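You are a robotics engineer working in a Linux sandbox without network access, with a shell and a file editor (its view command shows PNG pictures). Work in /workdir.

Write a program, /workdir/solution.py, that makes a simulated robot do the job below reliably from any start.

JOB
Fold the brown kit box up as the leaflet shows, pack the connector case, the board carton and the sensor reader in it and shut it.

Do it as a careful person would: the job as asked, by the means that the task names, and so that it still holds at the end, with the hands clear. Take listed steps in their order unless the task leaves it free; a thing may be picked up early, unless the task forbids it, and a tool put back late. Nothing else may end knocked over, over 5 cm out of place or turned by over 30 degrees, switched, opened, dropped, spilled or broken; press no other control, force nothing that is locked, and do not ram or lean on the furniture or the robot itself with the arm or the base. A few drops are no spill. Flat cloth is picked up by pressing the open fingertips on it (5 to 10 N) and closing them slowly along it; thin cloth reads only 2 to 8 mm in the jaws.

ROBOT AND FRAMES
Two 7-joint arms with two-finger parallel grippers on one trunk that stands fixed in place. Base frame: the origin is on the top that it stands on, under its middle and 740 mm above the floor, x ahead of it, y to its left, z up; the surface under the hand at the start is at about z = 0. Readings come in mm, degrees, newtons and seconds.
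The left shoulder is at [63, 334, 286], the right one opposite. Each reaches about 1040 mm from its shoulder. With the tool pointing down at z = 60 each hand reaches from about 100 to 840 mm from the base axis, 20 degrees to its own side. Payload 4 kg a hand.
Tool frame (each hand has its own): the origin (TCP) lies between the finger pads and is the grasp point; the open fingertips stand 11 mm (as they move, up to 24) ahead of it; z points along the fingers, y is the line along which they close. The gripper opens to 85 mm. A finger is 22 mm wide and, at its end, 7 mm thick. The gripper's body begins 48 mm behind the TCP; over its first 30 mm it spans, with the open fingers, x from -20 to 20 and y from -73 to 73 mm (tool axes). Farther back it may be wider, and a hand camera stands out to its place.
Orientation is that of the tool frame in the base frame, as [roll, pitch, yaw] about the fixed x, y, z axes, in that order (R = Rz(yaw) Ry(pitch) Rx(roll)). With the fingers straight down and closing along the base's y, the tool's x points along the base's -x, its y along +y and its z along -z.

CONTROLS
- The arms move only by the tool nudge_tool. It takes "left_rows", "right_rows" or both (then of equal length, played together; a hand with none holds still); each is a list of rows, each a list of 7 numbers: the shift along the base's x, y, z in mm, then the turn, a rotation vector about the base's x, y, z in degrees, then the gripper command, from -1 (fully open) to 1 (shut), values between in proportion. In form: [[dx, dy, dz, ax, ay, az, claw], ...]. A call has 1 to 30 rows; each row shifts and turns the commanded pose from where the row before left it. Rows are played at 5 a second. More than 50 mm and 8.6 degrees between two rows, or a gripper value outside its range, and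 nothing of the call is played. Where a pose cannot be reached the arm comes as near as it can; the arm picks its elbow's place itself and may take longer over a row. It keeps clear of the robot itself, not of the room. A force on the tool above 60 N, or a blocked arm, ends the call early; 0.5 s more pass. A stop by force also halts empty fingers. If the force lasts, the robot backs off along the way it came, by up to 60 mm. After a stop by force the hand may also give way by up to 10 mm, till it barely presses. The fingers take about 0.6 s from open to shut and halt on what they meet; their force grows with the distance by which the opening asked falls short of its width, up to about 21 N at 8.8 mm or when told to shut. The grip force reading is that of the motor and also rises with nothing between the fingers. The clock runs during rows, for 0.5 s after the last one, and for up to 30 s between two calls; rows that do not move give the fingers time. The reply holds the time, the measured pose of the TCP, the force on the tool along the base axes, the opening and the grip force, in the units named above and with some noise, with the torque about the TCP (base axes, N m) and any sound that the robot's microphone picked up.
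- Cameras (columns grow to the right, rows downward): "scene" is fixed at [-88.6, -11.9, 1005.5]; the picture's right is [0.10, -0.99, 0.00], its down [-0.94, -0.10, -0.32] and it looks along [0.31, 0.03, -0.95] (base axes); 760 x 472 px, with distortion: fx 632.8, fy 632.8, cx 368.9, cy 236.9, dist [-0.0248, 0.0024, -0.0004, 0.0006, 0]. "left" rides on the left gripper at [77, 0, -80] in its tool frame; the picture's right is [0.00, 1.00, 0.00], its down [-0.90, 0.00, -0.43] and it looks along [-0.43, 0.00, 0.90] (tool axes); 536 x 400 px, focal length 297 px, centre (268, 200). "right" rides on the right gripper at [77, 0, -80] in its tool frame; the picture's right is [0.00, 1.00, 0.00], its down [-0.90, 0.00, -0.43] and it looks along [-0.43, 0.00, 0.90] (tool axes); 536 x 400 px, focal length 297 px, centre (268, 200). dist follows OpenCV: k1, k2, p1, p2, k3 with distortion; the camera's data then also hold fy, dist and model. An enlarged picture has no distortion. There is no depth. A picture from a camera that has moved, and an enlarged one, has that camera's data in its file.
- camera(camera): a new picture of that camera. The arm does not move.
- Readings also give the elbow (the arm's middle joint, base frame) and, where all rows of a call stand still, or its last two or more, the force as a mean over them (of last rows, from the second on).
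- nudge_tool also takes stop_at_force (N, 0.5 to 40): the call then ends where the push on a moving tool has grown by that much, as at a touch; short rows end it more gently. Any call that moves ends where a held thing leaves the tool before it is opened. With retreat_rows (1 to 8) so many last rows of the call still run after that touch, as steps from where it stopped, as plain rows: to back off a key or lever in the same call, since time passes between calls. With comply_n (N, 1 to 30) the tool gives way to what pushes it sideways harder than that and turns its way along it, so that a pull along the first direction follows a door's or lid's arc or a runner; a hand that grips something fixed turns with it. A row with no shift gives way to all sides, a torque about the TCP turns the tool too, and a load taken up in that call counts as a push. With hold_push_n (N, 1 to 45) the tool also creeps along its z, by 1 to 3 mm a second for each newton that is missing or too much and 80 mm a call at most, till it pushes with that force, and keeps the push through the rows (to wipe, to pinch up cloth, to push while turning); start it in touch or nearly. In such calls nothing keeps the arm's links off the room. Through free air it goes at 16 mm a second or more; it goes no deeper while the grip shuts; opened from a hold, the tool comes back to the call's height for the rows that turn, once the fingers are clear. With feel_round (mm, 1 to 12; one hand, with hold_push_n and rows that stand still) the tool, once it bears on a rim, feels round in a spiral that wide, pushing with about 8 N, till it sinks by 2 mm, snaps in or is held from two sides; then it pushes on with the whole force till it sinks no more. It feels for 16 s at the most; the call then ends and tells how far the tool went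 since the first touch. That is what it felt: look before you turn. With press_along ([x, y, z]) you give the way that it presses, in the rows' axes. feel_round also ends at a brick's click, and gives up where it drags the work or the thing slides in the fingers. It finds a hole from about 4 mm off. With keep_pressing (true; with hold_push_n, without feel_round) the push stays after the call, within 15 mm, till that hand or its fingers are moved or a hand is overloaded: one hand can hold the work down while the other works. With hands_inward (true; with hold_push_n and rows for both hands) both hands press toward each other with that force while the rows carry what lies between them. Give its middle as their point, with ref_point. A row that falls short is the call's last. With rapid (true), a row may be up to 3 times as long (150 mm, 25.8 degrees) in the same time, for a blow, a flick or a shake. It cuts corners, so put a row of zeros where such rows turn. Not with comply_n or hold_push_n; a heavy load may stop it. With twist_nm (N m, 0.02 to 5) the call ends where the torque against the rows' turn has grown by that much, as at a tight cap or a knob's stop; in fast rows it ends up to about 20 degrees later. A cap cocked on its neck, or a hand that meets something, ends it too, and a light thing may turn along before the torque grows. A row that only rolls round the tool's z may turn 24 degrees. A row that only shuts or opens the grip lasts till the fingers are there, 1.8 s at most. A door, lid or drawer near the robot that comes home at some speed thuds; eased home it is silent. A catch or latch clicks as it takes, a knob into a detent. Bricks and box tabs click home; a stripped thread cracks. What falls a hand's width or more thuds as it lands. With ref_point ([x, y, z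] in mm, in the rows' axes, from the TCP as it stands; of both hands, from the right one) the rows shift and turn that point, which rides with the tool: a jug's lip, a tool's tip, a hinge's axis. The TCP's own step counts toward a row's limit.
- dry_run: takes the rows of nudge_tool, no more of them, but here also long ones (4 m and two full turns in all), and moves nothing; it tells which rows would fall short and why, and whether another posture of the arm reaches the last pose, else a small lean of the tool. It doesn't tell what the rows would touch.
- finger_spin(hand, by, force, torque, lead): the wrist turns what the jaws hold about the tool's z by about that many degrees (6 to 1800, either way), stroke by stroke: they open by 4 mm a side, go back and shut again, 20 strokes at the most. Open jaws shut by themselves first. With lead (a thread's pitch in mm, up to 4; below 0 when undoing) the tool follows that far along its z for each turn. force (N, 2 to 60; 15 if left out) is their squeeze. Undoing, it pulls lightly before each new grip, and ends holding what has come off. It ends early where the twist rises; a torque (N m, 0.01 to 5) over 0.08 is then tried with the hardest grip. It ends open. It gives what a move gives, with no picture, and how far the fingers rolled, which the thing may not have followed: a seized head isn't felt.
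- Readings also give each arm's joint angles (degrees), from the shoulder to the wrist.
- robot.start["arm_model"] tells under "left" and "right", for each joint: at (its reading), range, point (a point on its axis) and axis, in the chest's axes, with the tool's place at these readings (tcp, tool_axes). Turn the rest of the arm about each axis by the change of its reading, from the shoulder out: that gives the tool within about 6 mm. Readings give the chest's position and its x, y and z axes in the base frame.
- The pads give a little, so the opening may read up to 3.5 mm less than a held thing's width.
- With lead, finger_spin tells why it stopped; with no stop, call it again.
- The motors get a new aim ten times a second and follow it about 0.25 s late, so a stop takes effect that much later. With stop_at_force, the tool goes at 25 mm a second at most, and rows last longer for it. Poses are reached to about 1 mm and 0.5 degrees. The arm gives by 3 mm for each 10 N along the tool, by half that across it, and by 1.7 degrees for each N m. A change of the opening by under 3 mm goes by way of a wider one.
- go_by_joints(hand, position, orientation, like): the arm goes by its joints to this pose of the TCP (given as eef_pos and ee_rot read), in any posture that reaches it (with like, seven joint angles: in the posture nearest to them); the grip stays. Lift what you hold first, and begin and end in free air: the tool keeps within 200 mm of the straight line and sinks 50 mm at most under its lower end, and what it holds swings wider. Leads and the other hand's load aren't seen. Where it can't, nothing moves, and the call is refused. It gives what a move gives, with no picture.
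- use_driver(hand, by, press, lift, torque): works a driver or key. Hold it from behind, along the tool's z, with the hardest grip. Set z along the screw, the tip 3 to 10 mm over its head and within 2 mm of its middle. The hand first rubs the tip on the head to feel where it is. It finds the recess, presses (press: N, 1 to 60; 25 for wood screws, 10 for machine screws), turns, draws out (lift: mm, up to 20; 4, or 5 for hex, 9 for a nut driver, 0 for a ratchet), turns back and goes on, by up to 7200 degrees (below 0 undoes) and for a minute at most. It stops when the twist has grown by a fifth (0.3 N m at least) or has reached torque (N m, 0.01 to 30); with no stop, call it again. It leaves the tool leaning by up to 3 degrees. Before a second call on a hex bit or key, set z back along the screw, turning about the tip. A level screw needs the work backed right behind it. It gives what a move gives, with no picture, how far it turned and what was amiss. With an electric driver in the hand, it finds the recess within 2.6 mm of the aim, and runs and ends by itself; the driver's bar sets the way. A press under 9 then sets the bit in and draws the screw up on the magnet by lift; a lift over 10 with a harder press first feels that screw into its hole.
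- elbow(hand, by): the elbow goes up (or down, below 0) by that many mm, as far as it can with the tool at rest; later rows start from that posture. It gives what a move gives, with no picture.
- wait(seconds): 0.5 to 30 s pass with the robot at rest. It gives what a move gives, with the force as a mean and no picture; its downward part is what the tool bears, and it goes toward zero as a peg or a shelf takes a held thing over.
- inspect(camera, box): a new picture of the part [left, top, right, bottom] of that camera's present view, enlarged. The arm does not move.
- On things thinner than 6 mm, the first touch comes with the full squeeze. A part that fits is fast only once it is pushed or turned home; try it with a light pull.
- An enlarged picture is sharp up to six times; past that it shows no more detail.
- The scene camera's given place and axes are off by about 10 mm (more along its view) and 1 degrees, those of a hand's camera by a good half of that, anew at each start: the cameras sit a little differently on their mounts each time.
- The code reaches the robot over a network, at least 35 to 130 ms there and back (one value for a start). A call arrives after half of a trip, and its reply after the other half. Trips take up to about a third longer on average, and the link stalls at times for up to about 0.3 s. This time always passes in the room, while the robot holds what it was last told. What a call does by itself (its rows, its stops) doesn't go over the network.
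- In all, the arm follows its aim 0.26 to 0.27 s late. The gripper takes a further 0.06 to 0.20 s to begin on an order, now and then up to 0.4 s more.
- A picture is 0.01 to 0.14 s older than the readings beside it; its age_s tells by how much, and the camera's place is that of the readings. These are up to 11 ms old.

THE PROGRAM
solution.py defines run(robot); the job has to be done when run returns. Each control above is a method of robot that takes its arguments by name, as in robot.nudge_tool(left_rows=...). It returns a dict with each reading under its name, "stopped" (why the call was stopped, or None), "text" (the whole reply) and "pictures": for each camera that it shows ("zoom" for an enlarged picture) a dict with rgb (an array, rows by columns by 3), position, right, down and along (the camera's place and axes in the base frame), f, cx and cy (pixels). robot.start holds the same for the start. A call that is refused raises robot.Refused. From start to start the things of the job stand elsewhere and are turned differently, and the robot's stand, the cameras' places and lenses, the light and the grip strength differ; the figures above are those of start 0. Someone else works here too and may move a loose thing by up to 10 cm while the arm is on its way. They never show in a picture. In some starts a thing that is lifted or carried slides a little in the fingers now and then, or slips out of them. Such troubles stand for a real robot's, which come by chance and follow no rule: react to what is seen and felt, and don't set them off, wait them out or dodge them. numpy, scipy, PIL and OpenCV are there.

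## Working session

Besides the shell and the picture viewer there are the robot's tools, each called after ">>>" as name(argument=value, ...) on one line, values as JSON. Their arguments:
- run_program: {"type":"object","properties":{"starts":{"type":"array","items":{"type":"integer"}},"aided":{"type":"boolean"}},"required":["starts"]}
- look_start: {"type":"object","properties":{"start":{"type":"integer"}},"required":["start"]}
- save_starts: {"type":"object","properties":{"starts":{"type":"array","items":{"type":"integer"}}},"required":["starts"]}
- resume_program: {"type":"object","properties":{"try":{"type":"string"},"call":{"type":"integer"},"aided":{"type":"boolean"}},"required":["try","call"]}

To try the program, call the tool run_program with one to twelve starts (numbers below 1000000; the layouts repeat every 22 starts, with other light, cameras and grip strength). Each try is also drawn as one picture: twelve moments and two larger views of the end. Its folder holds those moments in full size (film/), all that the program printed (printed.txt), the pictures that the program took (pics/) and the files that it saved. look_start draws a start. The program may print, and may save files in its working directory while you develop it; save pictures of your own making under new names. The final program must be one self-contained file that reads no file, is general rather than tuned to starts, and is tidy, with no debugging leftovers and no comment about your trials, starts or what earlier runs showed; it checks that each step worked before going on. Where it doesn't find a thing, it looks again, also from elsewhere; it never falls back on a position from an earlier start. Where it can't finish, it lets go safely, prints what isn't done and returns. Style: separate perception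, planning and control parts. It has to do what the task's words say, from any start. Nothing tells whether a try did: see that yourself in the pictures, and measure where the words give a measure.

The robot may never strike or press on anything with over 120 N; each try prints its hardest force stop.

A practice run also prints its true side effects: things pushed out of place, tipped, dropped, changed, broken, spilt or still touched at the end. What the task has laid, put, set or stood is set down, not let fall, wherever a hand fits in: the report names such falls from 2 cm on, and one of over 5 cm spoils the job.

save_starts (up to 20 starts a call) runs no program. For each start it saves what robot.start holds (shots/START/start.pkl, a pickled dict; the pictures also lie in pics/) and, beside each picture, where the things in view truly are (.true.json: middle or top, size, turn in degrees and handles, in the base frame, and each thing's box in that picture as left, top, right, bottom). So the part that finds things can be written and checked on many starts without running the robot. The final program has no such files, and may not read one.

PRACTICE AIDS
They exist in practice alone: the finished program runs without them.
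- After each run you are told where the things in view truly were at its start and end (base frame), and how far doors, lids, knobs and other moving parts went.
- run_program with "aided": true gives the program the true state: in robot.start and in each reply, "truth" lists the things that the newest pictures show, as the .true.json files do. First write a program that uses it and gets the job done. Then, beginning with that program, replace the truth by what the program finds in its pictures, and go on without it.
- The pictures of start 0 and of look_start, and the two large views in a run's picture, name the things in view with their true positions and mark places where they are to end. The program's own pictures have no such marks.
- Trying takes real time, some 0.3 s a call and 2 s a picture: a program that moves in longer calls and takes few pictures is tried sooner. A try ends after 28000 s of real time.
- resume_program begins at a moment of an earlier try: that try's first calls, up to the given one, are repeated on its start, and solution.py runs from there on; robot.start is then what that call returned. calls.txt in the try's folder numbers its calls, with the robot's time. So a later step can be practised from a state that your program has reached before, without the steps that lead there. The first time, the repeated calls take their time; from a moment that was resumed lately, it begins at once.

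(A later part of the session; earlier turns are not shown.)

>>> run_program(starts=[154,155,156,157,158,160,162,163,167,170,172,173], aided=false)

```text
start 154: the program ran to its end; ended at 859 s after 459 calls; force stops 0; side effects: none; picture: runs/095_start154/film.png
truly, at the start (base frame, mm): brown kit box middle [152.0, -25.0, 2.0], turned -60.0 degrees; connector case middle [272.0, 316.0, 9.0], turned -127.0 degrees; brown kit box inside top [154.0, -24.0, 3.0], turned -60.0 degrees; board carton middle [183.0, 201.0, 9.0], turned 22.0 degrees; sensor reader middle [236.0, -201.0, 9.0], turned -159.0 degrees; box leaflet middle [518.0, -38.0, 133.0], turned -89.0 degrees; brown kit box right lid wing middle [325.0, -24.0, 2.0], turned to 0.0 degrees (shut 90.0, open 0.0); brown kit box right back ear middle [266.0, -70.0, 2.0], turned to 0.0 degrees (shut 90.0, open 0.0); brown kit box lid flap middle [337.0, 82.0, 2.0], turned to 0.0 degrees (shut 90.0, open 0.0); brown kit box lid middle [280.0, 49.0, 2.0], turned to -0.0 degrees (shut 90.0, open 0.0); brown kit box back wall middle [218.0, 13.0, 2.0], turned to -0.0 degrees (shut 90.0, open 0.0); brown kit box right side middle [201.0, -108.0, 2.0], turned to 0.0 degrees (shut 90.0, open 0.0); brown kit box left lid wing middle [239.0, 124.0, 2.0], turned to 0.0 degrees (shut 90.0, open 0.0); brown kit box right front ear middle [134.0, -147.0, 2.0], turned to -0.0 degrees (shut 90.0, open 0.0); brown kit box left back ear middle [170.0, 96.0, 2.0], turned to 0.0 degrees (shut 90.0, open 0.0)
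truly, at the end (base frame, mm): brown kit box middle [243.0, -52.0, 2.0], turned -2.0 degrees; brown kit box inside top [243.0, -50.0, 3.0], turned -2.0 degrees; brown kit box wall top middle [241.0, -105.0, 41.0], turned to 90.5 degrees (shut 90.0, open 0.0); brown kit box lid flap middle [241.0, -97.0, 30.0], turned to 87.6 degrees (shut 90.0, open 0.0); brown kit box front wall middle [241.0, -108.0, 21.0], turned to 89.2 degrees (shut 90.0, open 0.0); brown kit box back wall middle [245.0, 6.0, 21.0], turned to 86.5 degrees (shut 90.0, open 0.0); brown kit box inner wall middle [241.0, -101.0, 21.0], turned to 88.5 degrees (shut 90.0, open 0.0); brown kit box lid middle [243.0, -44.0, 43.0], turned to 91.1 degrees (shut 90.0, open 0.0); brown kit box right front ear middle [294.0, -107.0, 21.0], turned to 89.5 degrees (shut 90.0, open 0.0); brown kit box right back ear middle [299.0, 0.0, 21.0], turned to 89.2 degrees (shut 90.0, open 0.0); brown kit box left lid wing middle [171.0, -45.0, 29.0], turned to 88.3 degrees (shut 90.0, open 0.0); brown kit box right lid wing middle [316.0, -50.0, 29.0], turned to 86.9 degrees (shut 90.0, open 0.0); brown kit box right side middle [320.0, -54.0, 21.0], turned to 89.0 degrees (shut 90.0, open 0.0); brown kit box left side middle [166.0, -49.0, 21.0], turned to 89.0 degrees (shut 90.0, open 0.0); box leaflet middle [518.0, -38.0, 133.0], turned -89.0 degrees
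truly, parts that move: brown kit box right lid wing turns from 90 (shut) to 0 (open) degrees: 0 at the start, 0 to 162.5 on the way, 86.9 at the end; brown kit box right back ear turns from 90 (shut) to 0 (open) degrees: 0 at the start, -77.6 to 155.4 on the way, 89.2 at the end; brown kit box lid flap turns from 90 (shut) to 0 (open) degrees: 0 at the start, -0.1 to 103.6 on the way, 87.6 at the end; brown kit box lid turns from 90 (shut) to 0 (open) degrees: -0 at the start, -1.3 to 91.1 on the way, 91.1 at the end; brown kit box back wall turns from 90 (shut) to 0 (open) degrees: -0 at the start, -0.4 to 90.7 on the way, 86.5 at the end; brown kit box right side turns from 90 (shut) to 0 (open) degrees: 0 at the start, 0 to 160.6 on the way, 89 at the end; brown kit box left lid wing turns from 90 (shut) to 0 (open) degrees: 0 at the start, 0 to 164.5 on the way, 88.3 at the end; brown kit box right front ear turns from 90 (shut) to 0 (open) degrees: -0 at the start, -73.8 to 163.9 on the way, 89.5 at the end
The box is folded, packed and shut.

start 155: the program ran to its end; ended at 916 s after 469 calls; force stops 0; side effects: none; picture: runs/095_start155/film.png
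truly, at the start (base frame, mm): brown kit box middle [78.0, 160.0, 2.0], turned -125.0 degrees; connector case middle [178.0, 377.0, 9.0], turned 160.0 degrees; brown kit box inside top [79.0, 159.0, 3.0], turned -125.0 degrees; board carton middle [300.0, 427.0, 9.0], turned -144.0 degrees; sensor reader middle [112.0, -118.0, 9.0], turned -5.0 degrees; box leaflet middle [488.0, 164.0, 133.0], turned -92.0 degrees; brown kit box lid flap middle [253.0, 36.0, 2.0], turned to 0.0 degrees (shut 90.0, open 0.0); brown kit box left lid wing middle [250.0, 144.0, 2.0], turned to 0.0 degrees (shut 90.0, open 0.0); brown kit box lid middle [198.0, 75.0, 2.0], turned to -0.0 degrees (shut 90.0, open 0.0); brown kit box right lid wing middle [151.0, 3.0, 2.0], turned to 0.0 degrees (shut 90.0, open 0.0); brown kit box left back ear middle [195.0, 194.0, 2.0], turned to 0.0 degrees (shut 90.0, open 0.0); brown kit box back wall middle [140.0, 116.0, 2.0], turned to -0.0 degrees (shut 90.0, open 0.0); brown kit box right back ear middle [85.0, 38.0, 2.0], turned to 0.0 degrees (shut 90.0, open 0.0); brown kit box left side middle [133.0, 238.0, 2.0], turned to 0.0 degrees (shut 90.0, open 0.0); brown kit box right side middle [23.0, 81.0, 2.0], turned to 0.0 degrees (shut 90.0, open 0.0)
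truly, at the end (base frame, mm): brown kit box middle [238.0, -50.0, 2.0], turned -3.0 degrees; brown kit box inside top [238.0, -49.0, 3.0], turned -3.0 degrees; brown kit box wall top middle [235.0, -104.0, 40.0], turned to 92.3 degrees (shut 90.0, open 0.0); brown kit box lid flap middle [235.0, -96.0, 30.0], turned to 87.5 degrees (shut 90.0, open 0.0); brown kit box front wall middle [235.0, -107.0, 21.0], turned to 89.2 degrees (shut 90.0, open 0.0); brown kit box back wall middle [242.0, 7.0, 21.0], turned to 86.5 degrees (shut 90.0, open 0.0); brown kit box inner wall middle [235.0, -100.0, 21.0], turned to 86.7 degrees (shut 90.0, open 0.0); brown kit box right front ear middle [287.0, -107.0, 21.0], turned to 89.5 degrees (shut 90.0, open 0.0); brown kit box lid middle [239.0, -43.0, 43.0], turned to 91.2 degrees (shut 90.0, open 0.0); brown kit box right back ear middle [296.0, 0.0, 21.0], turned to 89.2 degrees (shut 90.0, open 0.0); brown kit box left lid wing middle [166.0, -42.0, 29.0], turned to 87.3 degrees (shut 90.0, open 0.0); brown kit box right lid wing middle [311.0, -50.0, 29.0], turned to 87.0 degrees (shut 90.0, open 0.0); brown kit box right side middle [315.0, -55.0, 21.0], turned to 89.4 degrees (shut 90.0, open 0.0); brown kit box left side middle [162.0, -46.0, 21.0], turned to 89.3 degrees (shut 90.0, open 0.0); box leaflet middle [488.0, 164.0, 133.0], turned -92.0 degrees
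truly, parts that move: brown kit box lid flap turns from 90 (shut) to 0 (open) degrees: 0 at the start, -0.1 to 107.6 on the way, 87.5 at the end; brown kit box left lid wing turns from 90 (shut) to 0 (open) degrees: 0 at the start, 0 to 165.5 on the way, 87.3 at the end; brown kit box lid turns from 90 (shut) to 0 (open) degrees: -0 at the start, -1.3 to 91.2 on the way, 91.2 at the end; brown kit box right lid wing turns from 90 (shut) to 0 (open) degrees: 0 at the start, 0 to 162.7 on the way, 87 at the end; brown kit box left back ear turns from 90 (shut) to 0 (open) degrees: 0 at the start, -78 to 153.1 on the way, 89.2 at the end; brown kit box back wall turns from 90 (shut) to 0 (open) degrees: -0 at the start, -0.3 to 90.7 on the way, 86.5 at the end; brown kit box right back ear turns from 90 (shut) to 0 (open) degrees: 0 at the start, -77.9 to 158.1 on the way, 89.2 at the end; brown kit box left side turns from 90 (shut) to 0 (open) degrees: 0 at the start, 0 to 160.6 on the way, 89.3 at the end
The box is folded, packed and shut.

start 156: the program ran to its end; ended at 879 s after 461 calls; force stops 0; side effects: none; picture: runs/095_start156/film.png
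truly, at the start (base frame, mm): brown kit box middle [158.0, 11.0, 2.0], turned -115.0 degrees; connector case middle [323.0, 147.0, 9.0], turned -168.0 degrees; brown kit box inside top [160.0, 10.0, 3.0], turned -115.0 degrees; board carton middle [228.0, 163.0, 9.0], turned 104.0 degrees; sensor reader middle [160.0, -264.0, 9.0], turned 66.0 degrees; box leaflet middle [498.0, 87.0, 133.0], turned -96.0 degrees; brown kit box lid flap middle [351.0, -81.0, 2.0], turned to -0.0 degrees (shut 90.0, open 0.0); brown kit box lid middle [291.0, -53.0, 2.0], turned to -0.0 degrees (shut 90.0, open 0.0); brown kit box right lid wing middle [257.0, -131.0, 2.0], turned to 0.0 degrees (shut 90.0, open 0.0); brown kit box left lid wing middle [330.0, 24.0, 2.0], turned to 0.0 degrees (shut 90.0, open 0.0); brown kit box left back ear middle [268.0, 65.0, 2.0], turned to 0.0 degrees (shut 90.0, open 0.0); brown kit box back wall middle [227.0, -22.0, 2.0], turned to 0.0 degrees (shut 90.0, open 0.0); brown kit box right back ear middle [185.0, -108.0, 2.0], turned to 0.0 degrees (shut 90.0, open 0.0); brown kit box left side middle [200.0, 97.0, 2.0], turned to -0.0 degrees (shut 90.0, open 0.0); brown kit box right side middle [117.0, -76.0, 2.0], turned to -0.0 degrees (shut 90.0, open 0.0); brown kit box left front ear middle [129.0, 130.0, 2.0], turned to 0.0 degrees (shut 90.0, open 0.0)
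truly, at the end (base frame, mm): brown kit box middle [244.0, -49.0, 2.0], turned -1.0 degrees; brown kit box inside top [244.0, -47.0, 3.0], turned -1.0 degrees; brown kit box wall top middle [243.0, -103.0, 40.0], turned to 92.3 degrees (shut 90.0, open 0.0); brown kit box lid flap middle [243.0, -94.0, 30.0], turned to 87.7 degrees (shut 90.0, open 0.0); brown kit box back wall middle [245.0, 9.0, 21.0], turned to 86.4 degrees (shut 90.0, open 0.0); brown kit box front wall middle [243.0, -106.0, 21.0], turned to 89.2 degrees (shut 90.0, open 0.0); brown kit box inner wall middle [243.0, -99.0, 21.0], turned to 86.7 degrees (shut 90.0, open 0.0); brown kit box lid middle [244.0, -42.0, 43.0], turned to 90.9 degrees (shut 90.0, open 0.0); brown kit box right front ear middle [296.0, -103.0, 21.0], turned to 89.5 degrees (shut 90.0, open 0.0); brown kit box right back ear middle [299.0, 4.0, 21.0], turned to 89.2 degrees (shut 90.0, open 0.0); brown kit box left lid wing middle [171.0, -44.0, 29.0], turned to 87.0 degrees (shut 90.0, open 0.0); brown kit box right lid wing middle [316.0, -46.0, 29.0], turned to 88.8 degrees (shut 90.0, open 0.0); brown kit box left side middle [167.0, -48.0, 21.0], turned to 89.3 degrees (shut 90.0, open 0.0); brown kit box right side middle [321.0, -50.0, 21.0], turned to 89.3 degrees (shut 90.0, open 0.0); box leaflet middle [498.0, 87.0, 133.0], turned -96.0 degrees
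truly, parts that move: brown kit box lid flap turns from 90 (shut) to 0 (open) degrees: -0 at the start, -0.1 to 105.4 on the way, 87.7 at the end; brown kit box lid turns from 90 (shut) to 0 (open) degrees: -0 at the start, -0.2 to 90.9 on the way, 90.9 at the end; brown kit box right lid wing turns from 90 (shut) to 0 (open) degrees: 0 at the start, 0 to 168.2 on the way, 88.8 at the end; brown kit box left lid wing turns from 90 (shut) to 0 (open) degrees: 0 at the start, 0 to 162.9 on the way, 87 at the end; brown kit box left back ear turns from 90 (shut) to 0 (open) degrees: 0 at the start, -78.9 to 155.9 on the way, 89.2 at the end; brown kit box back wall turns from 90 (shut) to 0 (open) degrees: 0 at the start, -0.2 to 90.7 on the way, 86.4 at the end; brown kit box right back ear turns from 90 (shut) to 0 (open) degrees: 0 at the start, -78.1 to 155.5 on the way, 89.2 at the end; brown kit box left side turns from 90 (shut) to 0 (open) degrees: -0 at the start, -0 to 161 on the way, 89.3 at the end
The box is folded, packed and shut.

start 157: the program ran to its end; ended at 872 s after 457 calls; force stops 0; side effects: none; picture: runs/095_start157/film.png
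truly, at the start (base frame, mm): brown kit box middle [154.0, -48.0, 2.0], turned -60.0 degrees; connector case middle [257.0, 265.0, 9.0], turned -138.0 degrees; brown kit box inside top [156.0, -47.0, 3.0], turned -60.0 degrees; board carton middle [351.0, 198.0, 9.0], turned 164.0 degrees; sensor reader middle [328.0, -178.0, 9.0], turned 67.0 degrees; box leaflet middle [504.0, 0.0, 133.0], turned -90.0 degrees; brown kit box right lid wing middle [327.0, -48.0, 2.0], turned to 0.0 degrees (shut 90.0, open 0.0); brown kit box right back ear middle [268.0, -93.0, 2.0], turned to 0.0 degrees (shut 90.0, open 0.0); brown kit box right side middle [202.0, -132.0, 2.0], turned to 0.0 degrees (shut 90.0, open 0.0); brown kit box lid middle [282.0, 25.0, 2.0], turned to -0.0 degrees (shut 90.0, open 0.0); brown kit box back wall middle [220.0, -10.0, 2.0], turned to -0.0 degrees (shut 90.0, open 0.0); brown kit box lid flap middle [339.0, 59.0, 2.0], turned to 0.0 degrees (shut 90.0, open 0.0); brown kit box right front ear middle [135.0, -170.0, 2.0], turned to -0.0 degrees (shut 90.0, open 0.0); brown kit box left lid wing middle [241.0, 101.0, 2.0], turned to 0.0 degrees (shut 90.0, open 0.0); brown kit box left back ear middle [172.0, 72.0, 2.0], turned to 0.0 degrees (shut 90.0, open 0.0); brown kit box front wall middle [88.0, -86.0, 2.0], turned to -0.0 degrees (shut 90.0, open 0.0)
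truly, at the end (base frame, mm): brown kit box middle [238.0, -46.0, 2.0], turned -2.0 degrees; brown kit box inside top [238.0, -45.0, 3.0], turned -2.0 degrees; brown kit box wall top middle [236.0, -100.0, 40.0], turned to 91.4 degrees (shut 90.0, open 0.0); brown kit box lid flap middle [237.0, -91.0, 30.0], turned to 87.7 degrees (shut 90.0, open 0.0); brown kit box back wall middle [240.0, 12.0, 21.0], turned to 86.4 degrees (shut 90.0, open 0.0); brown kit box front wall middle [236.0, -103.0, 21.0], turned to 89.2 degrees (shut 90.0, open 0.0); brown kit box inner wall middle [237.0, -96.0, 21.0], turned to 87.5 degrees (shut 90.0, open 0.0); brown kit box lid middle [239.0, -39.0, 43.0], turned to 90.8 degrees (shut 90.0, open 0.0); brown kit box right front ear middle [289.0, -101.0, 21.0], turned to 89.5 degrees (shut 90.0, open 0.0); brown kit box right back ear middle [294.0, 5.0, 21.0], turned to 89.2 degrees (shut 90.0, open 0.0); brown kit box left lid wing middle [166.0, -39.0, 29.0], turned to 87.5 degrees (shut 90.0, open 0.0); brown kit box right lid wing middle [311.0, -44.0, 29.0], turned to 88.7 degrees (shut 90.0, open 0.0); brown kit box left side middle [162.0, -44.0, 21.0], turned to 89.3 degrees (shut 90.0, open 0.0); brown kit box right side middle [315.0, -49.0, 21.0], turned to 89.3 degrees (shut 90.0, open 0.0); box leaflet middle [504.0, 0.0, 133.0], turned -90.0 degrees
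truly, parts that move: brown kit box right lid wing turns from 90 (shut) to 0 (open) degrees: 0 at the start, 0 to 169.7 on the way, 88.7 at the end; brown kit box right back ear turns from 90 (shut) to 0 (open) degrees: 0 at the start, -77.5 to 158.1 on the way, 89.2 at the end; brown kit box right side turns from 90 (shut) to 0 (open) degrees: 0 at the start, 0 to 160.5 on the way, 89.3 at the end; brown kit box lid turns from 90 (shut) to 0 (open) degrees: -0 at the start, -0.3 to 90.8 on the way, 90.8 at the end; brown kit box back wall turns from 90 (shut) to 0 (open) degrees: -0 at the start, -0.2 to 90.7 on the way, 86.4 at the end; brown kit box lid flap turns from 90 (shut) to 0 (open) degrees: 0 at the start, -0.1 to 112.8 on the way, 87.7 at the end; brown kit box right front ear turns from 90 (shut) to 0 (open) degrees: -0 at the start, -72.9 to 161.2 on the way, 89.5 at the end; brown kit box left lid wing turns from 90 (shut) to 0 (open) degrees: 0 at the start, -0.1 to 163.8 on the way, 87.5 at the end
The box is folded, packed and shut.

start 158: the program ran to its end; ended at 937 s after 480 calls; force stops 0; side effects: none; picture: runs/095_start158/film.png
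truly, at the start (base frame, mm): brown kit box middle [69.0, 165.0, 2.0], turned -115.0 degrees; connector case middle [184.0, 381.0, 9.0], turned -169.0 degrees; brown kit box inside top [70.0, 164.0, 3.0], turned -115.0 degrees; board carton middle [291.0, 377.0, 9.0], turned -137.0 degrees; sensor reader middle [80.0, -81.0, 9.0], turned 139.0 degrees; box leaflet middle [483.0, 42.0, 133.0], turned -93.0 degrees; brown kit box lid flap middle [263.0, 76.0, 2.0], turned to 0.0 degrees (shut 90.0, open 0.0); brown kit box lid middle [202.0, 103.0, 2.0], turned to -0.0 degrees (shut 90.0, open 0.0); brown kit box left lid wing middle [240.0, 181.0, 2.0], turned to 0.0 degrees (shut 90.0, open 0.0); brown kit box right lid wing middle [169.0, 24.0, 2.0], turned to 0.0 degrees (shut 90.0, open 0.0); brown kit box back wall middle [138.0, 133.0, 2.0], turned to -0.0 degrees (shut 90.0, open 0.0); brown kit box left back ear middle [177.0, 220.0, 2.0], turned to 0.0 degrees (shut 90.0, open 0.0); brown kit box right back ear middle [97.0, 46.0, 2.0], turned to 0.0 degrees (shut 90.0, open 0.0); brown kit box left side middle [109.0, 252.0, 2.0], turned to 0.0 degrees (shut 90.0, open 0.0); brown kit box right side middle [29.0, 77.0, 2.0], turned to 0.0 degrees (shut 90.0, open 0.0)
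truly, at the end (base frame, mm): brown kit box middle [234.0, -50.0, 2.0], turned -2.0 degrees; brown kit box inside top [234.0, -48.0, 3.0], turned -2.0 degrees; brown kit box wall top middle [232.0, -103.0, 40.0], turned to 91.9 degrees (shut 90.0, open 0.0); brown kit box lid flap middle [232.0, -95.0, 30.0], turned to 87.6 degrees (shut 90.0, open 0.0); brown kit box front wall middle [232.0, -107.0, 21.0], turned to 89.2 degrees (shut 90.0, open 0.0); brown kit box back wall middle [236.0, 8.0, 21.0], turned to 86.5 degrees (shut 90.0, open 0.0); brown kit box inner wall middle [232.0, -100.0, 21.0], turned to 87.1 degrees (shut 90.0, open 0.0); brown kit box lid middle [234.0, -43.0, 43.0], turned to 91.0 degrees (shut 90.0, open 0.0); brown kit box right front ear middle [284.0, -106.0, 21.0], turned to 89.5 degrees (shut 90.0, open 0.0); brown kit box right back ear middle [291.0, 1.0, 21.0], turned to 89.2 degrees (shut 90.0, open 0.0); brown kit box left lid wing middle [161.0, -42.0, 29.0], turned to 87.0 degrees (shut 90.0, open 0.0); brown kit box right lid wing middle [306.0, -49.0, 29.0], turned to 89.1 degrees (shut 90.0, open 0.0); brown kit box right side middle [311.0, -53.0, 21.0], turned to 89.4 degrees (shut 90.0, open 0.0); brown kit box left side middle [157.0, -47.0, 21.0], turned to 89.4 degrees (shut 90.0, open 0.0); box leaflet middle [486.0, 44.0, 133.0], turned -93.0 degrees
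truly, parts that move: brown kit box lid flap turns from 90 (shut) to 0 (open) degrees: 0 at the start, -0.1 to 108.5 on the way, 87.6 at the end; brown kit box lid turns from 90 (shut) to 0 (open) degrees: -0 at the start, -0.2 to 91.1 on the way, 91 at the end; brown kit box left lid wing turns from 90 (shut) to 0 (open) degrees: 0 at the start, 0 to 162.8 on the way, 87 at the end; brown kit box right lid wing turns from 90 (shut) to 0 (open) degrees: 0 at the start, 0 to 165.3 on the way, 89.1 at the end; brown kit box back wall turns from 90 (shut) to 0 (open) degrees: -0 at the start, -0.3 to 90.7 on the way, 86.5 at the end; brown kit box left back ear turns from 90 (shut) to 0 (open) degrees: 0 at the start, -78.9 to 152.2 on the way, 89.2 at the end; brown kit box right back ear turns from 90 (shut) to 0 (open) degrees: 0 at the start, -77.2 to 157.8 on the way, 89.2 at the end; brown kit box left side turns from 90 (shut) to 0 (open) degrees: 0 at the start, 0 to 160.9 on the way, 89.4 at the end
The box is folded, packed and shut.

start 160: the program ran to its end; ended at 961 s after 465 calls; force stops 0; side effects: none; picture: runs/095_start160/film.png
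truly, at the start (base frame, mm): brown kit box middle [146.0, 22.0, 2.0], turned -80.0 degrees; connector case middle [3.0, 176.0, 9.0], turned -16.0 degrees; brown kit box inside top [147.0, 22.0, 3.0], turned -80.0 degrees; board carton middle [238.0, 309.0, 9.0], turned 127.0 degrees; sensor reader middle [267.0, -304.0, 9.0], turned -68.0 degrees; box leaflet middle [483.0, -78.0, 133.0], turned -97.0 degrees; brown kit box right lid wing middle [308.0, -38.0, 2.0], turned to 0.0 degrees (shut 90.0, open 0.0); brown kit box lid flap middle [357.0, 57.0, 2.0], turned to 0.0 degrees (shut 90.0, open 0.0); brown kit box lid middle [291.0, 46.0, 2.0], turned to -0.0 degrees (shut 90.0, open 0.0); brown kit box right back ear middle [236.0, -60.0, 2.0], turned to 0.0 degrees (shut 90.0, open 0.0); brown kit box back wall middle [221.0, 35.0, 2.0], turned to -0.0 degrees (shut 90.0, open 0.0); brown kit box left lid wing middle [279.0, 132.0, 2.0], turned to 0.0 degrees (shut 90.0, open 0.0); brown kit box right side middle [162.0, -73.0, 2.0], turned to 0.0 degrees (shut 90.0, open 0.0); brown kit box left back ear middle [204.0, 129.0, 2.0], turned to 0.0 degrees (shut 90.0, open 0.0); brown kit box right front ear middle [85.0, -86.0, 2.0], turned to -0.0 degrees (shut 90.0, open 0.0); brown kit box left side middle [130.0, 117.0, 2.0], turned to 0.0 degrees (shut 90.0, open 0.0)
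truly, at the end (base frame, mm): brown kit box middle [241.0, -52.0, 2.0], turned -1.0 degrees; brown kit box inside top [241.0, -50.0, 3.0], turned -1.0 degrees; brown kit box wall top middle [239.0, -106.0, 40.0], turned to 92.3 degrees (shut 90.0, open 0.0); brown kit box lid flap middle [239.0, -97.0, 29.0], turned to 87.4 degrees (shut 90.0, open 0.0); brown kit box front wall middle [239.0, -109.0, 21.0], turned to 89.2 degrees (shut 90.0, open 0.0); brown kit box back wall middle [242.0, 6.0, 21.0], turned to 86.5 degrees (shut 90.0, open 0.0); brown kit box inner wall middle [239.0, -102.0, 21.0], turned to 86.6 degrees (shut 90.0, open 0.0); brown kit box lid middle [241.0, -45.0, 42.0], turned to 91.3 degrees (shut 90.0, open 0.0); brown kit box right front ear middle [292.0, -107.0, 21.0], turned to 89.5 degrees (shut 90.0, open 0.0); brown kit box right back ear middle [296.0, 0.0, 21.0], turned to 89.2 degrees (shut 90.0, open 0.0); brown kit box left lid wing middle [168.0, -46.0, 29.0], turned to 88.1 degrees (shut 90.0, open 0.0); brown kit box right lid wing middle [313.0, -49.0, 29.0], turned to 88.3 degrees (shut 90.0, open 0.0); brown kit box right side middle [317.0, -54.0, 21.0], turned to 89.3 degrees (shut 90.0, open 0.0); brown kit box left side middle [164.0, -50.0, 21.0], turned to 89.5 degrees (shut 90.0, open 0.0); box leaflet middle [483.0, -78.0, 133.0], turned -97.0 degrees
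truly, parts that move: brown kit box right lid wing turns from 90 (shut) to 0 (open) degrees: 0 at the start, 0 to 165.4 on the way, 88.3 at the end; brown kit box lid flap turns from 90 (shut) to 0 (open) degrees: 0 at the start, -0.1 to 109.6 on the way, 87.4 at the end; brown kit box lid turns from 90 (shut) to 0 (open) degrees: -0 at the start, -0 to 91.3 on the way, 91.3 at the end; brown kit box right back ear turns from 90 (shut) to 0 (open) degrees: 0 at the start, -78.1 to 155.5 on the way, 89.2 at the end; brown kit box back wall turns from 90 (shut) to 0 (open) degrees: -0 at the start, -0.3 to 90.7 on the way, 86.5 at the end; brown kit box left lid wing turns from 90 (shut) to 0 (open) degrees: 0 at the start, 0 to 163.7 on the way, 88.1 at the end; brown kit box right side turns from 90 (shut) to 0 (open) degrees: 0 at the start, 0 to 160.7 on the way, 89.3 at the end; brown kit box left back ear turns from 90 (shut) to 0 (open) degrees: 0 at the start, -77.1 to 157.3 on the way, 89.2 at the end
A motion failed: the connector case is not where it was
A motion failed: go_by_joints was refused: it found no way there; nothing moved
The box is folded, packed and shut.

start 162: the program ran to its end; ended at 843 s after 448 calls; force stops 0; side effects: none; picture: runs/095_start162/film.png
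truly, at the start (base frame, mm): brown kit box middle [168.0, 41.0, 2.0], turned -86.0 degrees; connector case middle [187.0, 213.0, 9.0], turned -55.0 degrees; brown kit box inside top [170.0, 41.0, 3.0], turned -86.0 degrees; board carton middle [329.0, 258.0, 9.0], turned 63.0 degrees; sensor reader middle [242.0, -207.0, 9.0], turned -148.0 degrees; box leaflet middle [504.0, -36.0, 133.0], turned -95.0 degrees; brown kit box right lid wing middle [324.0, -34.0, 2.0], turned to 0.0 degrees (shut 90.0, open 0.0); brown kit box lid flap middle [381.0, 57.0, 2.0], turned to 0.0 degrees (shut 90.0, open 0.0); brown kit box lid middle [315.0, 52.0, 2.0], turned to -0.0 degrees (shut 90.0, open 0.0); brown kit box right back ear middle [251.0, -49.0, 2.0], turned to 0.0 degrees (shut 90.0, open 0.0); brown kit box back wall middle [244.0, 47.0, 2.0], turned to -0.0 degrees (shut 90.0, open 0.0); brown kit box left lid wing middle [311.0, 138.0, 2.0], turned to 0.0 degrees (shut 90.0, open 0.0); brown kit box right side middle [175.0, -55.0, 2.0], turned to 0.0 degrees (shut 90.0, open 0.0); brown kit box left back ear middle [236.0, 142.0, 2.0], turned to 0.0 degrees (shut 90.0, open 0.0); hub hood middle [245.0, 725.0, 40.0], turned -90.0 degrees; brown kit box right front ear middle [98.0, -60.0, 2.0], turned to -0.0 degrees (shut 90.0, open 0.0)
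truly, at the end (base frame, mm): brown kit box middle [240.0, -50.0, 2.0], turned -2.0 degrees; connector case middle [199.0, -45.0, 12.0], turned 178.0 degrees; brown kit box inside top [241.0, -48.0, 3.0], turned -2.0 degrees; brown kit box wall top middle [239.0, -103.0, 41.0], turned to 91.0 degrees (shut 90.0, open 0.0); brown kit box lid flap middle [239.0, -95.0, 30.0], turned to 87.5 degrees (shut 90.0, open 0.0); brown kit box front wall middle [238.0, -106.0, 21.0], turned to 89.2 degrees (shut 90.0, open 0.0); brown kit box back wall middle [243.0, 8.0, 21.0], turned to 86.5 degrees (shut 90.0, open 0.0); brown kit box inner wall middle [239.0, -99.0, 21.0], turned to 88.0 degrees (shut 90.0, open 0.0); brown kit box lid middle [241.0, -42.0, 43.0], turned to 91.1 degrees (shut 90.0, open 0.0); brown kit box right front ear middle [291.0, -105.0, 21.0], turned to 89.5 degrees (shut 90.0, open 0.0); brown kit box right back ear middle [297.0, 2.0, 21.0], turned to 89.2 degrees (shut 90.0, open 0.0); brown kit box left lid wing middle [168.0, -42.0, 29.0], turned to 86.9 degrees (shut 90.0, open 0.0); brown kit box right lid wing middle [313.0, -48.0, 29.0], turned to 87.0 degrees (shut 90.0, open 0.0); brown kit box right side middle [317.0, -52.0, 21.0], turned to 89.1 degrees (shut 90.0, open 0.0); brown kit box left side middle [164.0, -47.0, 21.0], turned to 89.1 degrees (shut 90.0, open 0.0); box leaflet middle [504.0, -36.0, 133.0], turned -95.0 degrees
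truly, parts that move: brown kit box right lid wing turns from 90 (shut) to 0 (open) degrees: 0 at the start, 0 to 164.2 on the way, 87 at the end; brown kit box lid flap turns from 90 (shut) to 0 (open) degrees: 0 at the start, 0 to 109.7 on the way, 87.5 at the end; brown kit box lid turns from 90 (shut) to 0 (open) degrees: -0 at the start, -0.4 to 91.1 on the way, 91.1 at the end; brown kit box right back ear turns from 90 (shut) to 0 (open) degrees: 0 at the start, -77.3 to 152.7 on the way, 89.2 at the end; brown kit box back wall turns from 90 (shut) to 0 (open) degrees: -0 at the start, -0.3 to 90.7 on the way, 86.5 at the end; brown kit box left lid wing turns from 90 (shut) to 0 (open) degrees: 0 at the start, 0 to 164.5 on the way, 86.9 at the end; brown kit box right side turns from 90 (shut) to 0 (open) degrees: 0 at the start, 0 to 160.5 on the way, 89.1 at the end; brown kit box left back ear turns from 90 (shut) to 0 (open) degrees: 0 at the start, -78 to 155.6 on the way, 89.2 at the end
The box is folded, packed and shut.

start 163: the program ran to its end; ended at 928 s after 482 calls; force stops 0; side effects: none; picture: runs/095_start163/film.png
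truly, at the start (base frame, mm): brown kit box middle [147.0, 15.0, 2.0], turned -106.0 degrees; connector case middle [65.0, 210.0, 9.0], turned -24.0 degrees; brown kit box inside top [149.0, 14.0, 3.0], turned -106.0 degrees; board carton middle [283.0, 220.0, 9.0], turned 156.0 degrees; sensor reader middle [23.0, -122.0, 9.0], turned 32.0 degrees; box leaflet middle [498.0, 42.0, 133.0], turned -94.0 degrees; brown kit box lid flap middle [352.0, -46.0, 2.0], turned to 0.0 degrees (shut 90.0, open 0.0); brown kit box left lid wing middle [315.0, 55.0, 2.0], turned to 0.0 degrees (shut 90.0, open 0.0); brown kit box lid middle [289.0, -27.0, 2.0], turned to -0.0 degrees (shut 90.0, open 0.0); brown kit box left back ear middle [247.0, 85.0, 2.0], turned to 0.0 degrees (shut 90.0, open 0.0); brown kit box back wall middle [221.0, -7.0, 2.0], turned to -0.0 degrees (shut 90.0, open 0.0); brown kit box right lid wing middle [267.0, -110.0, 2.0], turned to 0.0 degrees (shut 90.0, open 0.0); brown kit box right back ear middle [193.0, -98.0, 2.0], turned to 0.0 degrees (shut 90.0, open 0.0); brown kit box left side middle [175.0, 107.0, 2.0], turned to 0.0 degrees (shut 90.0, open 0.0); brown kit box right side middle [120.0, -77.0, 2.0], turned to 0.0 degrees (shut 90.0, open 0.0); brown kit box left front ear middle [100.0, 129.0, 2.0], turned to -0.0 degrees (shut 90.0, open 0.0)
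truly, at the end (base frame, mm): brown kit box middle [240.0, -48.0, 2.0], turned -1.0 degrees; brown kit box inside top [240.0, -46.0, 3.0], turned -1.0 degrees; brown kit box wall top middle [238.0, -101.0, 41.0], turned to 91.1 degrees (shut 90.0, open 0.0); brown kit box lid flap middle [238.0, -93.0, 31.0], turned to 87.9 degrees (shut 90.0, open 0.0); brown kit box back wall middle [241.0, 10.0, 21.0], turned to 86.4 degrees (shut 90.0, open 0.0); brown kit box front wall middle [238.0, -105.0, 21.0], turned to 89.2 degrees (shut 90.0, open 0.0); brown kit box inner wall middle [238.0, -97.0, 21.0], turned to 87.8 degrees (shut 90.0, open 0.0); brown kit box lid middle [240.0, -40.0, 43.0], turned to 90.6 degrees (shut 90.0, open 0.0); brown kit box right front ear middle [291.0, -102.0, 21.0], turned to 89.5 degrees (shut 90.0, open 0.0); brown kit box right back ear middle [295.0, 4.0, 21.0], turned to 89.2 degrees (shut 90.0, open 0.0); brown kit box left lid wing middle [167.0, -41.0, 29.0], turned to 87.4 degrees (shut 90.0, open 0.0); brown kit box right lid wing middle [312.0, -45.0, 29.0], turned to 88.2 degrees (shut 90.0, open 0.0); brown kit box left side middle [163.0, -46.0, 21.0], turned to 89.1 degrees (shut 90.0, open 0.0); brown kit box right side middle [316.0, -50.0, 21.0], turned to 89.1 degrees (shut 90.0, open 0.0); box leaflet middle [498.0, 42.0, 133.0], turned -94.0 degrees
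truly, parts that move: brown kit box lid flap turns from 90 (shut) to 0 (open) degrees: 0 at the start, -0.1 to 105.7 on the way, 87.9 at the end; brown kit box left lid wing turns from 90 (shut) to 0 (open) degrees: 0 at the start, 0 to 165.3 on the way, 87.4 at the end; brown kit box lid turns from 90 (shut) to 0 (open) degrees: -0 at the start, -0 to 90.6 on the way, 90.6 at the end; brown kit box left back ear turns from 90 (shut) to 0 (open) degrees: 0 at the start, -78.2 to 155.8 on the way, 89.2 at the end; brown kit box back wall turns from 90 (shut) to 0 (open) degrees: -0 at the start, -0.4 to 90.7 on the way, 86.4 at the end; brown kit box right lid wing turns from 90 (shut) to 0 (open) degrees: 0 at the start, -0.2 to 166 on the way, 88.2 at the end; brown kit box right back ear turns from 90 (shut) to 0 (open) degrees: 0 at the start, -78.4 to 154.8 on the way, 89.2 at the end; brown kit box left side turns from 90 (shut) to 0 (open) degrees: 0 at the start, 0 to 160.7 on the way, 89.1 at the end
A motion failed: the board carton is not where it was
The box is folded, packed and shut.

start 167: the program ran to its end; ended at 917 s after 491 calls; force stops 0; side effects: none; picture: runs/095_start167/film.png
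truly, at the start (base frame, mm): brown kit box middle [138.0, -8.0, 2.0], turned -108.0 degrees; connector case middle [306.0, 97.0, 9.0], turned 104.0 degrees; brown kit box inside top [139.0, -9.0, 3.0], turned -108.0 degrees; board carton middle [308.0, 235.0, 9.0], turned -98.0 degrees; sensor reader middle [199.0, -285.0, 9.0], turned -37.0 degrees; box leaflet middle [491.0, -30.0, 133.0], turned -90.0 degrees; brown kit box lid flap middle [341.0, -76.0, 2.0], turned to 0.0 degrees (shut 90.0, open 0.0); brown kit box right lid wing middle [253.0, -137.0, 2.0], turned to 0.0 degrees (shut 90.0, open 0.0); brown kit box lid middle [277.0, -55.0, 2.0], turned to -0.0 degrees (shut 90.0, open 0.0); brown kit box left lid wing middle [307.0, 26.0, 2.0], turned to 0.0 degrees (shut 90.0, open 0.0); brown kit box right back ear middle [179.0, -123.0, 2.0], turned to 0.0 degrees (shut 90.0, open 0.0); brown kit box left back ear middle [240.0, 59.0, 2.0], turned to 0.0 degrees (shut 90.0, open 0.0); brown kit box back wall middle [210.0, -32.0, 2.0], turned to -0.0 degrees (shut 90.0, open 0.0); brown kit box left side middle [168.0, 83.0, 2.0], turned to 0.0 degrees (shut 90.0, open 0.0); brown kit box right side middle [107.0, -100.0, 2.0], turned to 0.0 degrees (shut 90.0, open 0.0); brown kit box left front ear middle [94.0, 107.0, 2.0], turned to -0.0 degrees (shut 90.0, open 0.0)
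truly, at the end (base frame, mm): brown kit box middle [239.0, -51.0, 2.0], turned -1.0 degrees; brown kit box inside top [239.0, -49.0, 3.0], turned -1.0 degrees; brown kit box wall top middle [238.0, -104.0, 40.0], turned to 91.9 degrees (shut 90.0, open 0.0); brown kit box lid flap middle [238.0, -96.0, 29.0], turned to 87.2 degrees (shut 90.0, open 0.0); brown kit box front wall middle [238.0, -108.0, 21.0], turned to 89.2 degrees (shut 90.0, open 0.0); brown kit box back wall middle [240.0, 7.0, 21.0], turned to 86.5 degrees (shut 90.0, open 0.0); brown kit box inner wall middle [238.0, -101.0, 21.0], turned to 87.2 degrees (shut 90.0, open 0.0); brown kit box lid middle [239.0, -44.0, 42.0], turned to 91.5 degrees (shut 90.0, open 0.0); brown kit box right front ear middle [291.0, -105.0, 21.0], turned to 89.5 degrees (shut 90.0, open 0.0); brown kit box right back ear middle [294.0, 2.0, 21.0], turned to 89.2 degrees (shut 90.0, open 0.0); brown kit box left lid wing middle [167.0, -45.0, 28.0], turned to 87.1 degrees (shut 90.0, open 0.0); brown kit box right lid wing middle [311.0, -48.0, 28.0], turned to 89.9 degrees (shut 90.0, open 0.0); brown kit box right side middle [316.0, -52.0, 21.0], turned to 89.5 degrees (shut 90.0, open 0.0); brown kit box left side middle [162.0, -50.0, 21.0], turned to 89.4 degrees (shut 90.0, open 0.0); box leaflet middle [491.0, -30.0, 133.0], turned -90.0 degrees
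truly, parts that move: brown kit box lid flap turns from 90 (shut) to 0 (open) degrees: 0 at the start, -0.1 to 108.1 on the way, 87.2 at the end; brown kit box right lid wing turns from 90 (shut) to 0 (open) degrees: 0 at the start, 0 to 165.5 on the way, 89.9 at the end; brown kit box lid turns from 90 (shut) to 0 (open) degrees: -0 at the start, -0 to 91.5 on the way, 91.5 at the end; brown kit box left lid wing turns from 90 (shut) to 0 (open) degrees: 0 at the start, 0 to 164.1 on the way, 87.1 at the end; brown kit box right back ear turns from 90 (shut) to 0 (open) degrees: 0 at the start, -77 to 159.9 on the way, 89.2 at the end; brown kit box left back ear turns from 90 (shut) to 0 (open) degrees: 0 at the start, -78.1 to 155.7 on the way, 89.2 at the end; brown kit box back wall turns from 90 (shut) to 0 (open) degrees: -0 at the start, -0.2 to 90.7 on the way, 86.5 at the end; brown kit box left side turns from 90 (shut) to 0 (open) degrees: 0 at the start, 0 to 160.7 on the way, 89.4 at the end
The box is folded, packed and shut.

start 170: the program ran to its end; ended at 928 s after 473 calls; force stops 0; side effects: none; picture: runs/095_start170/film.png
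truly, at the start (base frame, mm): brown kit box middle [94.0, 139.0, 2.0], turned -90.0 degrees; connector case middle [192.0, 318.0, 9.0], turned -4.0 degrees; brown kit box inside top [95.0, 139.0, 3.0], turned -90.0 degrees; board carton middle [242.0, 431.0, 9.0], turned 134.0 degrees; sensor reader middle [191.0, -109.0, 9.0], turned 135.0 degrees; box leaflet middle [490.0, 121.0, 133.0], turned -84.0 degrees; brown kit box lid flap middle [307.0, 139.0, 2.0], turned to 0.0 degrees (shut 90.0, open 0.0); brown kit box right lid wing middle [243.0, 53.0, 2.0], turned to 0.0 degrees (shut 90.0, open 0.0); brown kit box lid middle [241.0, 139.0, 2.0], turned to -0.0 degrees (shut 90.0, open 0.0); brown kit box right back ear middle [169.0, 43.0, 2.0], turned to 0.0 degrees (shut 90.0, open 0.0); brown kit box left lid wing middle [244.0, 225.0, 2.0], turned to 0.0 degrees (shut 90.0, open 0.0); brown kit box back wall middle [170.0, 139.0, 2.0], turned to -0.0 degrees (shut 90.0, open 0.0); hub hood middle [245.0, 825.0, 40.0], turned -90.0 degrees; brown kit box left back ear middle [170.0, 235.0, 2.0], turned to 0.0 degrees (shut 90.0, open 0.0); brown kit box right side middle [93.0, 43.0, 2.0], turned to 0.0 degrees (shut 90.0, open 0.0); brown kit box left side middle [94.0, 236.0, 2.0], turned to 0.0 degrees (shut 90.0, open 0.0)
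truly, at the end (base frame, mm): brown kit box middle [242.0, -51.0, 2.0], turned -2.0 degrees; brown kit box inside top [242.0, -49.0, 3.0], turned -2.0 degrees; brown kit box wall top middle [240.0, -105.0, 40.0], turned to 91.9 degrees (shut 90.0, open 0.0); brown kit box lid flap middle [240.0, -96.0, 29.0], turned to 87.4 degrees (shut 90.0, open 0.0); brown kit box front wall middle [240.0, -108.0, 21.0], turned to 89.2 degrees (shut 90.0, open 0.0); brown kit box back wall middle [243.0, 7.0, 21.0], turned to 86.5 degrees (shut 90.0, open 0.0); brown kit box inner wall middle [240.0, -101.0, 21.0], turned to 87.1 degrees (shut 90.0, open 0.0); brown kit box lid middle [242.0, -44.0, 42.0], turned to 91.3 degrees (shut 90.0, open 0.0); brown kit box right front ear middle [293.0, -106.0, 21.0], turned to 89.5 degrees (shut 90.0, open 0.0); brown kit box right back ear middle [298.0, 1.0, 21.0], turned to 89.2 degrees (shut 90.0, open 0.0); brown kit box left lid wing middle [170.0, -45.0, 29.0], turned to 88.3 degrees (shut 90.0, open 0.0); brown kit box right lid wing middle [314.0, -49.0, 29.0], turned to 87.5 degrees (shut 90.0, open 0.0); brown kit box right side middle [318.0, -53.0, 21.0], turned to 89.3 degrees (shut 90.0, open 0.0); brown kit box left side middle [165.0, -49.0, 21.0], turned to 89.2 degrees (shut 90.0, open 0.0); box leaflet middle [494.0, 124.0, 133.0], turned -83.0 degrees
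truly, parts that move: brown kit box lid flap turns from 90 (shut) to 0 (open) degrees: 0 at the start, -0.1 to 106.9 on the way, 87.4 at the end; brown kit box right lid wing turns from 90 (shut) to 0 (open) degrees: 0 at the start, -0.2 to 166.2 on the way, 87.5 at the end; brown kit box lid turns from 90 (shut) to 0 (open) degrees: -0 at the start, -0.1 to 91.3 on the way, 91.3 at the end; brown kit box right back ear turns from 90 (shut) to 0 (open) degrees: 0 at the start, -77.5 to 158.5 on the way, 89.2 at the end; brown kit box left lid wing turns from 90 (shut) to 0 (open) degrees: 0 at the start, 0 to 163.6 on the way, 88.3 at the end; brown kit box back wall turns from 90 (shut) to 0 (open) degrees: -0 at the start, -0.3 to 90.7 on the way, 86.5 at the end; brown kit box left back ear turns from 90 (shut) to 0 (open) degrees: 0 at the start, -77.8 to 156.1 on the way, 89.2 at the end; brown kit box right side turns from 90 (shut) to 0 (open) degrees: 0 at the start, 0 to 160.5 on the way, 89.3 at the end
The box is folded, packed and shut.

start 172: the program ran to its end; ended at 961 s after 480 calls; force stops 0; side effects: none; picture: runs/095_start172/film.png
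truly, at the start (base frame, mm): brown kit box middle [146.0, 130.0, 2.0], turned -116.0 degrees; connector case middle [254.0, 303.0, 9.0], turned 160.0 degrees; brown kit box inside top [147.0, 129.0, 3.0], turned -116.0 degrees; board carton middle [348.0, 370.0, 9.0], turned 163.0 degrees; sensor reader middle [286.0, -95.0, 9.0], turned 136.0 degrees; box leaflet middle [483.0, 94.0, 133.0], turned -80.0 degrees; brown kit box lid flap middle [338.0, 37.0, 2.0], turned to 0.0 degrees (shut 90.0, open 0.0); brown kit box lid middle [278.0, 66.0, 2.0], turned to -0.0 degrees (shut 90.0, open 0.0); brown kit box left lid wing middle [318.0, 143.0, 2.0], turned to 0.0 degrees (shut 90.0, open 0.0); brown kit box right lid wing middle [243.0, -12.0, 2.0], turned to 0.0 degrees (shut 90.0, open 0.0); brown kit box back wall middle [214.0, 97.0, 2.0], turned to -0.0 degrees (shut 90.0, open 0.0); brown kit box left back ear middle [255.0, 184.0, 2.0], turned to 0.0 degrees (shut 90.0, open 0.0); brown kit box right back ear middle [172.0, 11.0, 2.0], turned to 0.0 degrees (shut 90.0, open 0.0); brown kit box left side middle [187.0, 217.0, 2.0], turned to 0.0 degrees (shut 90.0, open 0.0); hub hood middle [245.0, 825.0, 40.0], turned -90.0 degrees; brown kit box right side middle [104.0, 43.0, 2.0], turned to 0.0 degrees (shut 90.0, open 0.0)
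truly, at the end (base frame, mm): brown kit box middle [240.0, -49.0, 2.0], turned -2.0 degrees; brown kit box inside top [240.0, -47.0, 3.0], turned -2.0 degrees; brown kit box wall top middle [238.0, -103.0, 40.0], turned to 92.0 degrees (shut 90.0, open 0.0); brown kit box lid flap middle [238.0, -94.0, 30.0], turned to 87.6 degrees (shut 90.0, open 0.0); brown kit box back wall middle [241.0, 9.0, 21.0], turned to 86.4 degrees (shut 90.0, open 0.0); brown kit box front wall middle [238.0, -106.0, 21.0], turned to 89.2 degrees (shut 90.0, open 0.0); brown kit box inner wall middle [238.0, -99.0, 21.0], turned to 86.9 degrees (shut 90.0, open 0.0); brown kit box lid middle [240.0, -42.0, 43.0], turned to 91.0 degrees (shut 90.0, open 0.0); brown kit box right front ear middle [290.0, -104.0, 21.0], turned to 89.5 degrees (shut 90.0, open 0.0); brown kit box right back ear middle [296.0, 3.0, 21.0], turned to 89.2 degrees (shut 90.0, open 0.0); brown kit box left lid wing middle [167.0, -42.0, 29.0], turned to 87.0 degrees (shut 90.0, open 0.0); brown kit box right lid wing middle [312.0, -47.0, 29.0], turned to 88.2 degrees (shut 90.0, open 0.0); brown kit box left side middle [163.0, -47.0, 21.0], turned to 89.3 degrees (shut 90.0, open 0.0); brown kit box right side middle [316.0, -51.0, 21.0], turned to 89.3 degrees (shut 90.0, open 0.0); box leaflet middle [485.0, 93.0, 133.0], turned -80.0 degrees
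truly, parts that move: brown kit box lid flap turns from 90 (shut) to 0 (open) degrees: 0 at the start, -0.1 to 109.3 on the way, 87.6 at the end; brown kit box lid turns from 90 (shut) to 0 (open) degrees: -0 at the start, -0.6 to 91 on the way, 91 at the end; brown kit box left lid wing turns from 90 (shut) to 0 (open) degrees: 0 at the start, 0 to 162.2 on the way, 87 at the end; brown kit box right lid wing turns from 90 (shut) to 0 (open) degrees: 0 at the start, 0 to 165.4 on the way, 88.2 at the end; brown kit box back wall turns from 90 (shut) to 0 (open) degrees: -0 at the start, -0.3 to 90.7 on the way, 86.4 at the end; brown kit box left back ear turns from 90 (shut) to 0 (open) degrees: 0 at the start, -78.6 to 153.1 on the way, 89.2 at the end; brown kit box right back ear turns from 90 (shut) to 0 (open) degrees: 0 at the start, -77.8 to 156.5 on the way, 89.2 at the end; brown kit box left side turns from 90 (shut) to 0 (open) degrees: 0 at the start, 0 to 160.8 on the way, 89.3 at the end
A motion failed: the connector case is not where it was
The box is folded, packed and shut.

start 173: the program ran to its end; ended at 963 s after 479 calls; force stops 0; side effects: none; picture: runs/095_start173/film.png
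truly, at the start (base frame, mm): brown kit box middle [140.0, -18.0, 2.0], turned -93.0 degrees; connector case middle [161.0, 313.0, 9.0], turned 82.0 degrees; brown kit box inside top [142.0, -18.0, 3.0], turned -93.0 degrees; board carton middle [168.0, 188.0, 9.0], turned -129.0 degrees; sensor reader middle [245.0, -329.0, 9.0], turned 17.0 degrees; box leaflet middle [482.0, -37.0, 133.0], turned -98.0 degrees; brown kit box lid flap middle [354.0, -29.0, 2.0], turned to 0.0 degrees (shut 90.0, open 0.0); brown kit box right lid wing middle [285.0, -112.0, 2.0], turned to 0.0 degrees (shut 90.0, open 0.0); brown kit box lid middle [287.0, -26.0, 2.0], turned to -0.0 degrees (shut 90.0, open 0.0); brown kit box right back ear middle [211.0, -118.0, 2.0], turned to 0.0 degrees (shut 90.0, open 0.0); brown kit box left lid wing middle [294.0, 60.0, 2.0], turned to 0.0 degrees (shut 90.0, open 0.0); brown kit box back wall middle [216.0, -22.0, 2.0], turned to -0.0 degrees (shut 90.0, open 0.0); brown kit box left back ear middle [220.0, 74.0, 2.0], turned to 0.0 degrees (shut 90.0, open 0.0); brown kit box right side middle [135.0, -114.0, 2.0], turned to 0.0 degrees (shut 90.0, open 0.0); brown kit box left side middle [145.0, 78.0, 2.0], turned to 0.0 degrees (shut 90.0, open 0.0)
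truly, at the end (base frame, mm): brown kit box middle [239.0, -49.0, 2.0], turned -1.0 degrees; brown kit box inside top [239.0, -47.0, 3.0], turned -1.0 degrees; brown kit box wall top middle [238.0, -102.0, 40.0], turned to 92.3 degrees (shut 90.0, open 0.0); brown kit box lid flap middle [238.0, -94.0, 30.0], turned to 87.6 degrees (shut 90.0, open 0.0); brown kit box back wall middle [241.0, 9.0, 21.0], turned to 86.4 degrees (shut 90.0, open 0.0); brown kit box front wall middle [238.0, -105.0, 21.0], turned to 89.2 degrees (shut 90.0, open 0.0); brown kit box inner wall middle [238.0, -98.0, 21.0], turned to 86.7 degrees (shut 90.0, open 0.0); brown kit box lid middle [239.0, -41.0, 43.0], turned to 91.0 degrees (shut 90.0, open 0.0); brown kit box right front ear middle [290.0, -103.0, 21.0], turned to 89.5 degrees (shut 90.0, open 0.0); brown kit box right back ear middle [295.0, 4.0, 21.0], turned to 89.2 degrees (shut 90.0, open 0.0); brown kit box left lid wing middle [167.0, -42.0, 29.0], turned to 87.0 degrees (shut 90.0, open 0.0); brown kit box right lid wing middle [312.0, -46.0, 29.0], turned to 87.0 degrees (shut 90.0, open 0.0); brown kit box left side middle [163.0, -47.0, 21.0], turned to 89.5 degrees (shut 90.0, open 0.0); brown kit box right side middle [316.0, -51.0, 21.0], turned to 89.5 degrees (shut 90.0, open 0.0); box leaflet middle [482.0, -37.0, 133.0], turned -98.0 degrees
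truly, parts that move: brown kit box lid flap turns from 90 (shut) to 0 (open) degrees: 0 at the start, 0 to 106.2 on the way, 87.6 at the end; brown kit box right lid wing turns from 90 (shut) to 0 (open) degrees: 0 at the start, 0 to 162.6 on the way, 87 at the end; brown kit box lid turns from 90 (shut) to 0 (open) degrees: -0 at the start, -0 to 91 on the way, 91 at the end; brown kit box right back ear turns from 90 (shut) to 0 (open) degrees: 0 at the start, -77.5 to 161.1 on the way, 89.2 at the end; brown kit box left lid wing turns from 90 (shut) to 0 (open) degrees: 0 at the start, 0 to 162.9 on the way, 87 at the end; brown kit box back wall turns from 90 (shut) to 0 (open) degrees: -0 at the start, -0.3 to 90.7 on the way, 86.4 at the end; brown kit box left back ear turns from 90 (shut) to 0 (open) degrees: 0 at the start, -78 to 152.9 on the way, 89.2 at the end; brown kit box right side turns from 90 (shut) to 0 (open) degrees: 0 at the start, 0 to 160.6 on the way, 89.5 at the end
The box is folded, packed and shut.
```

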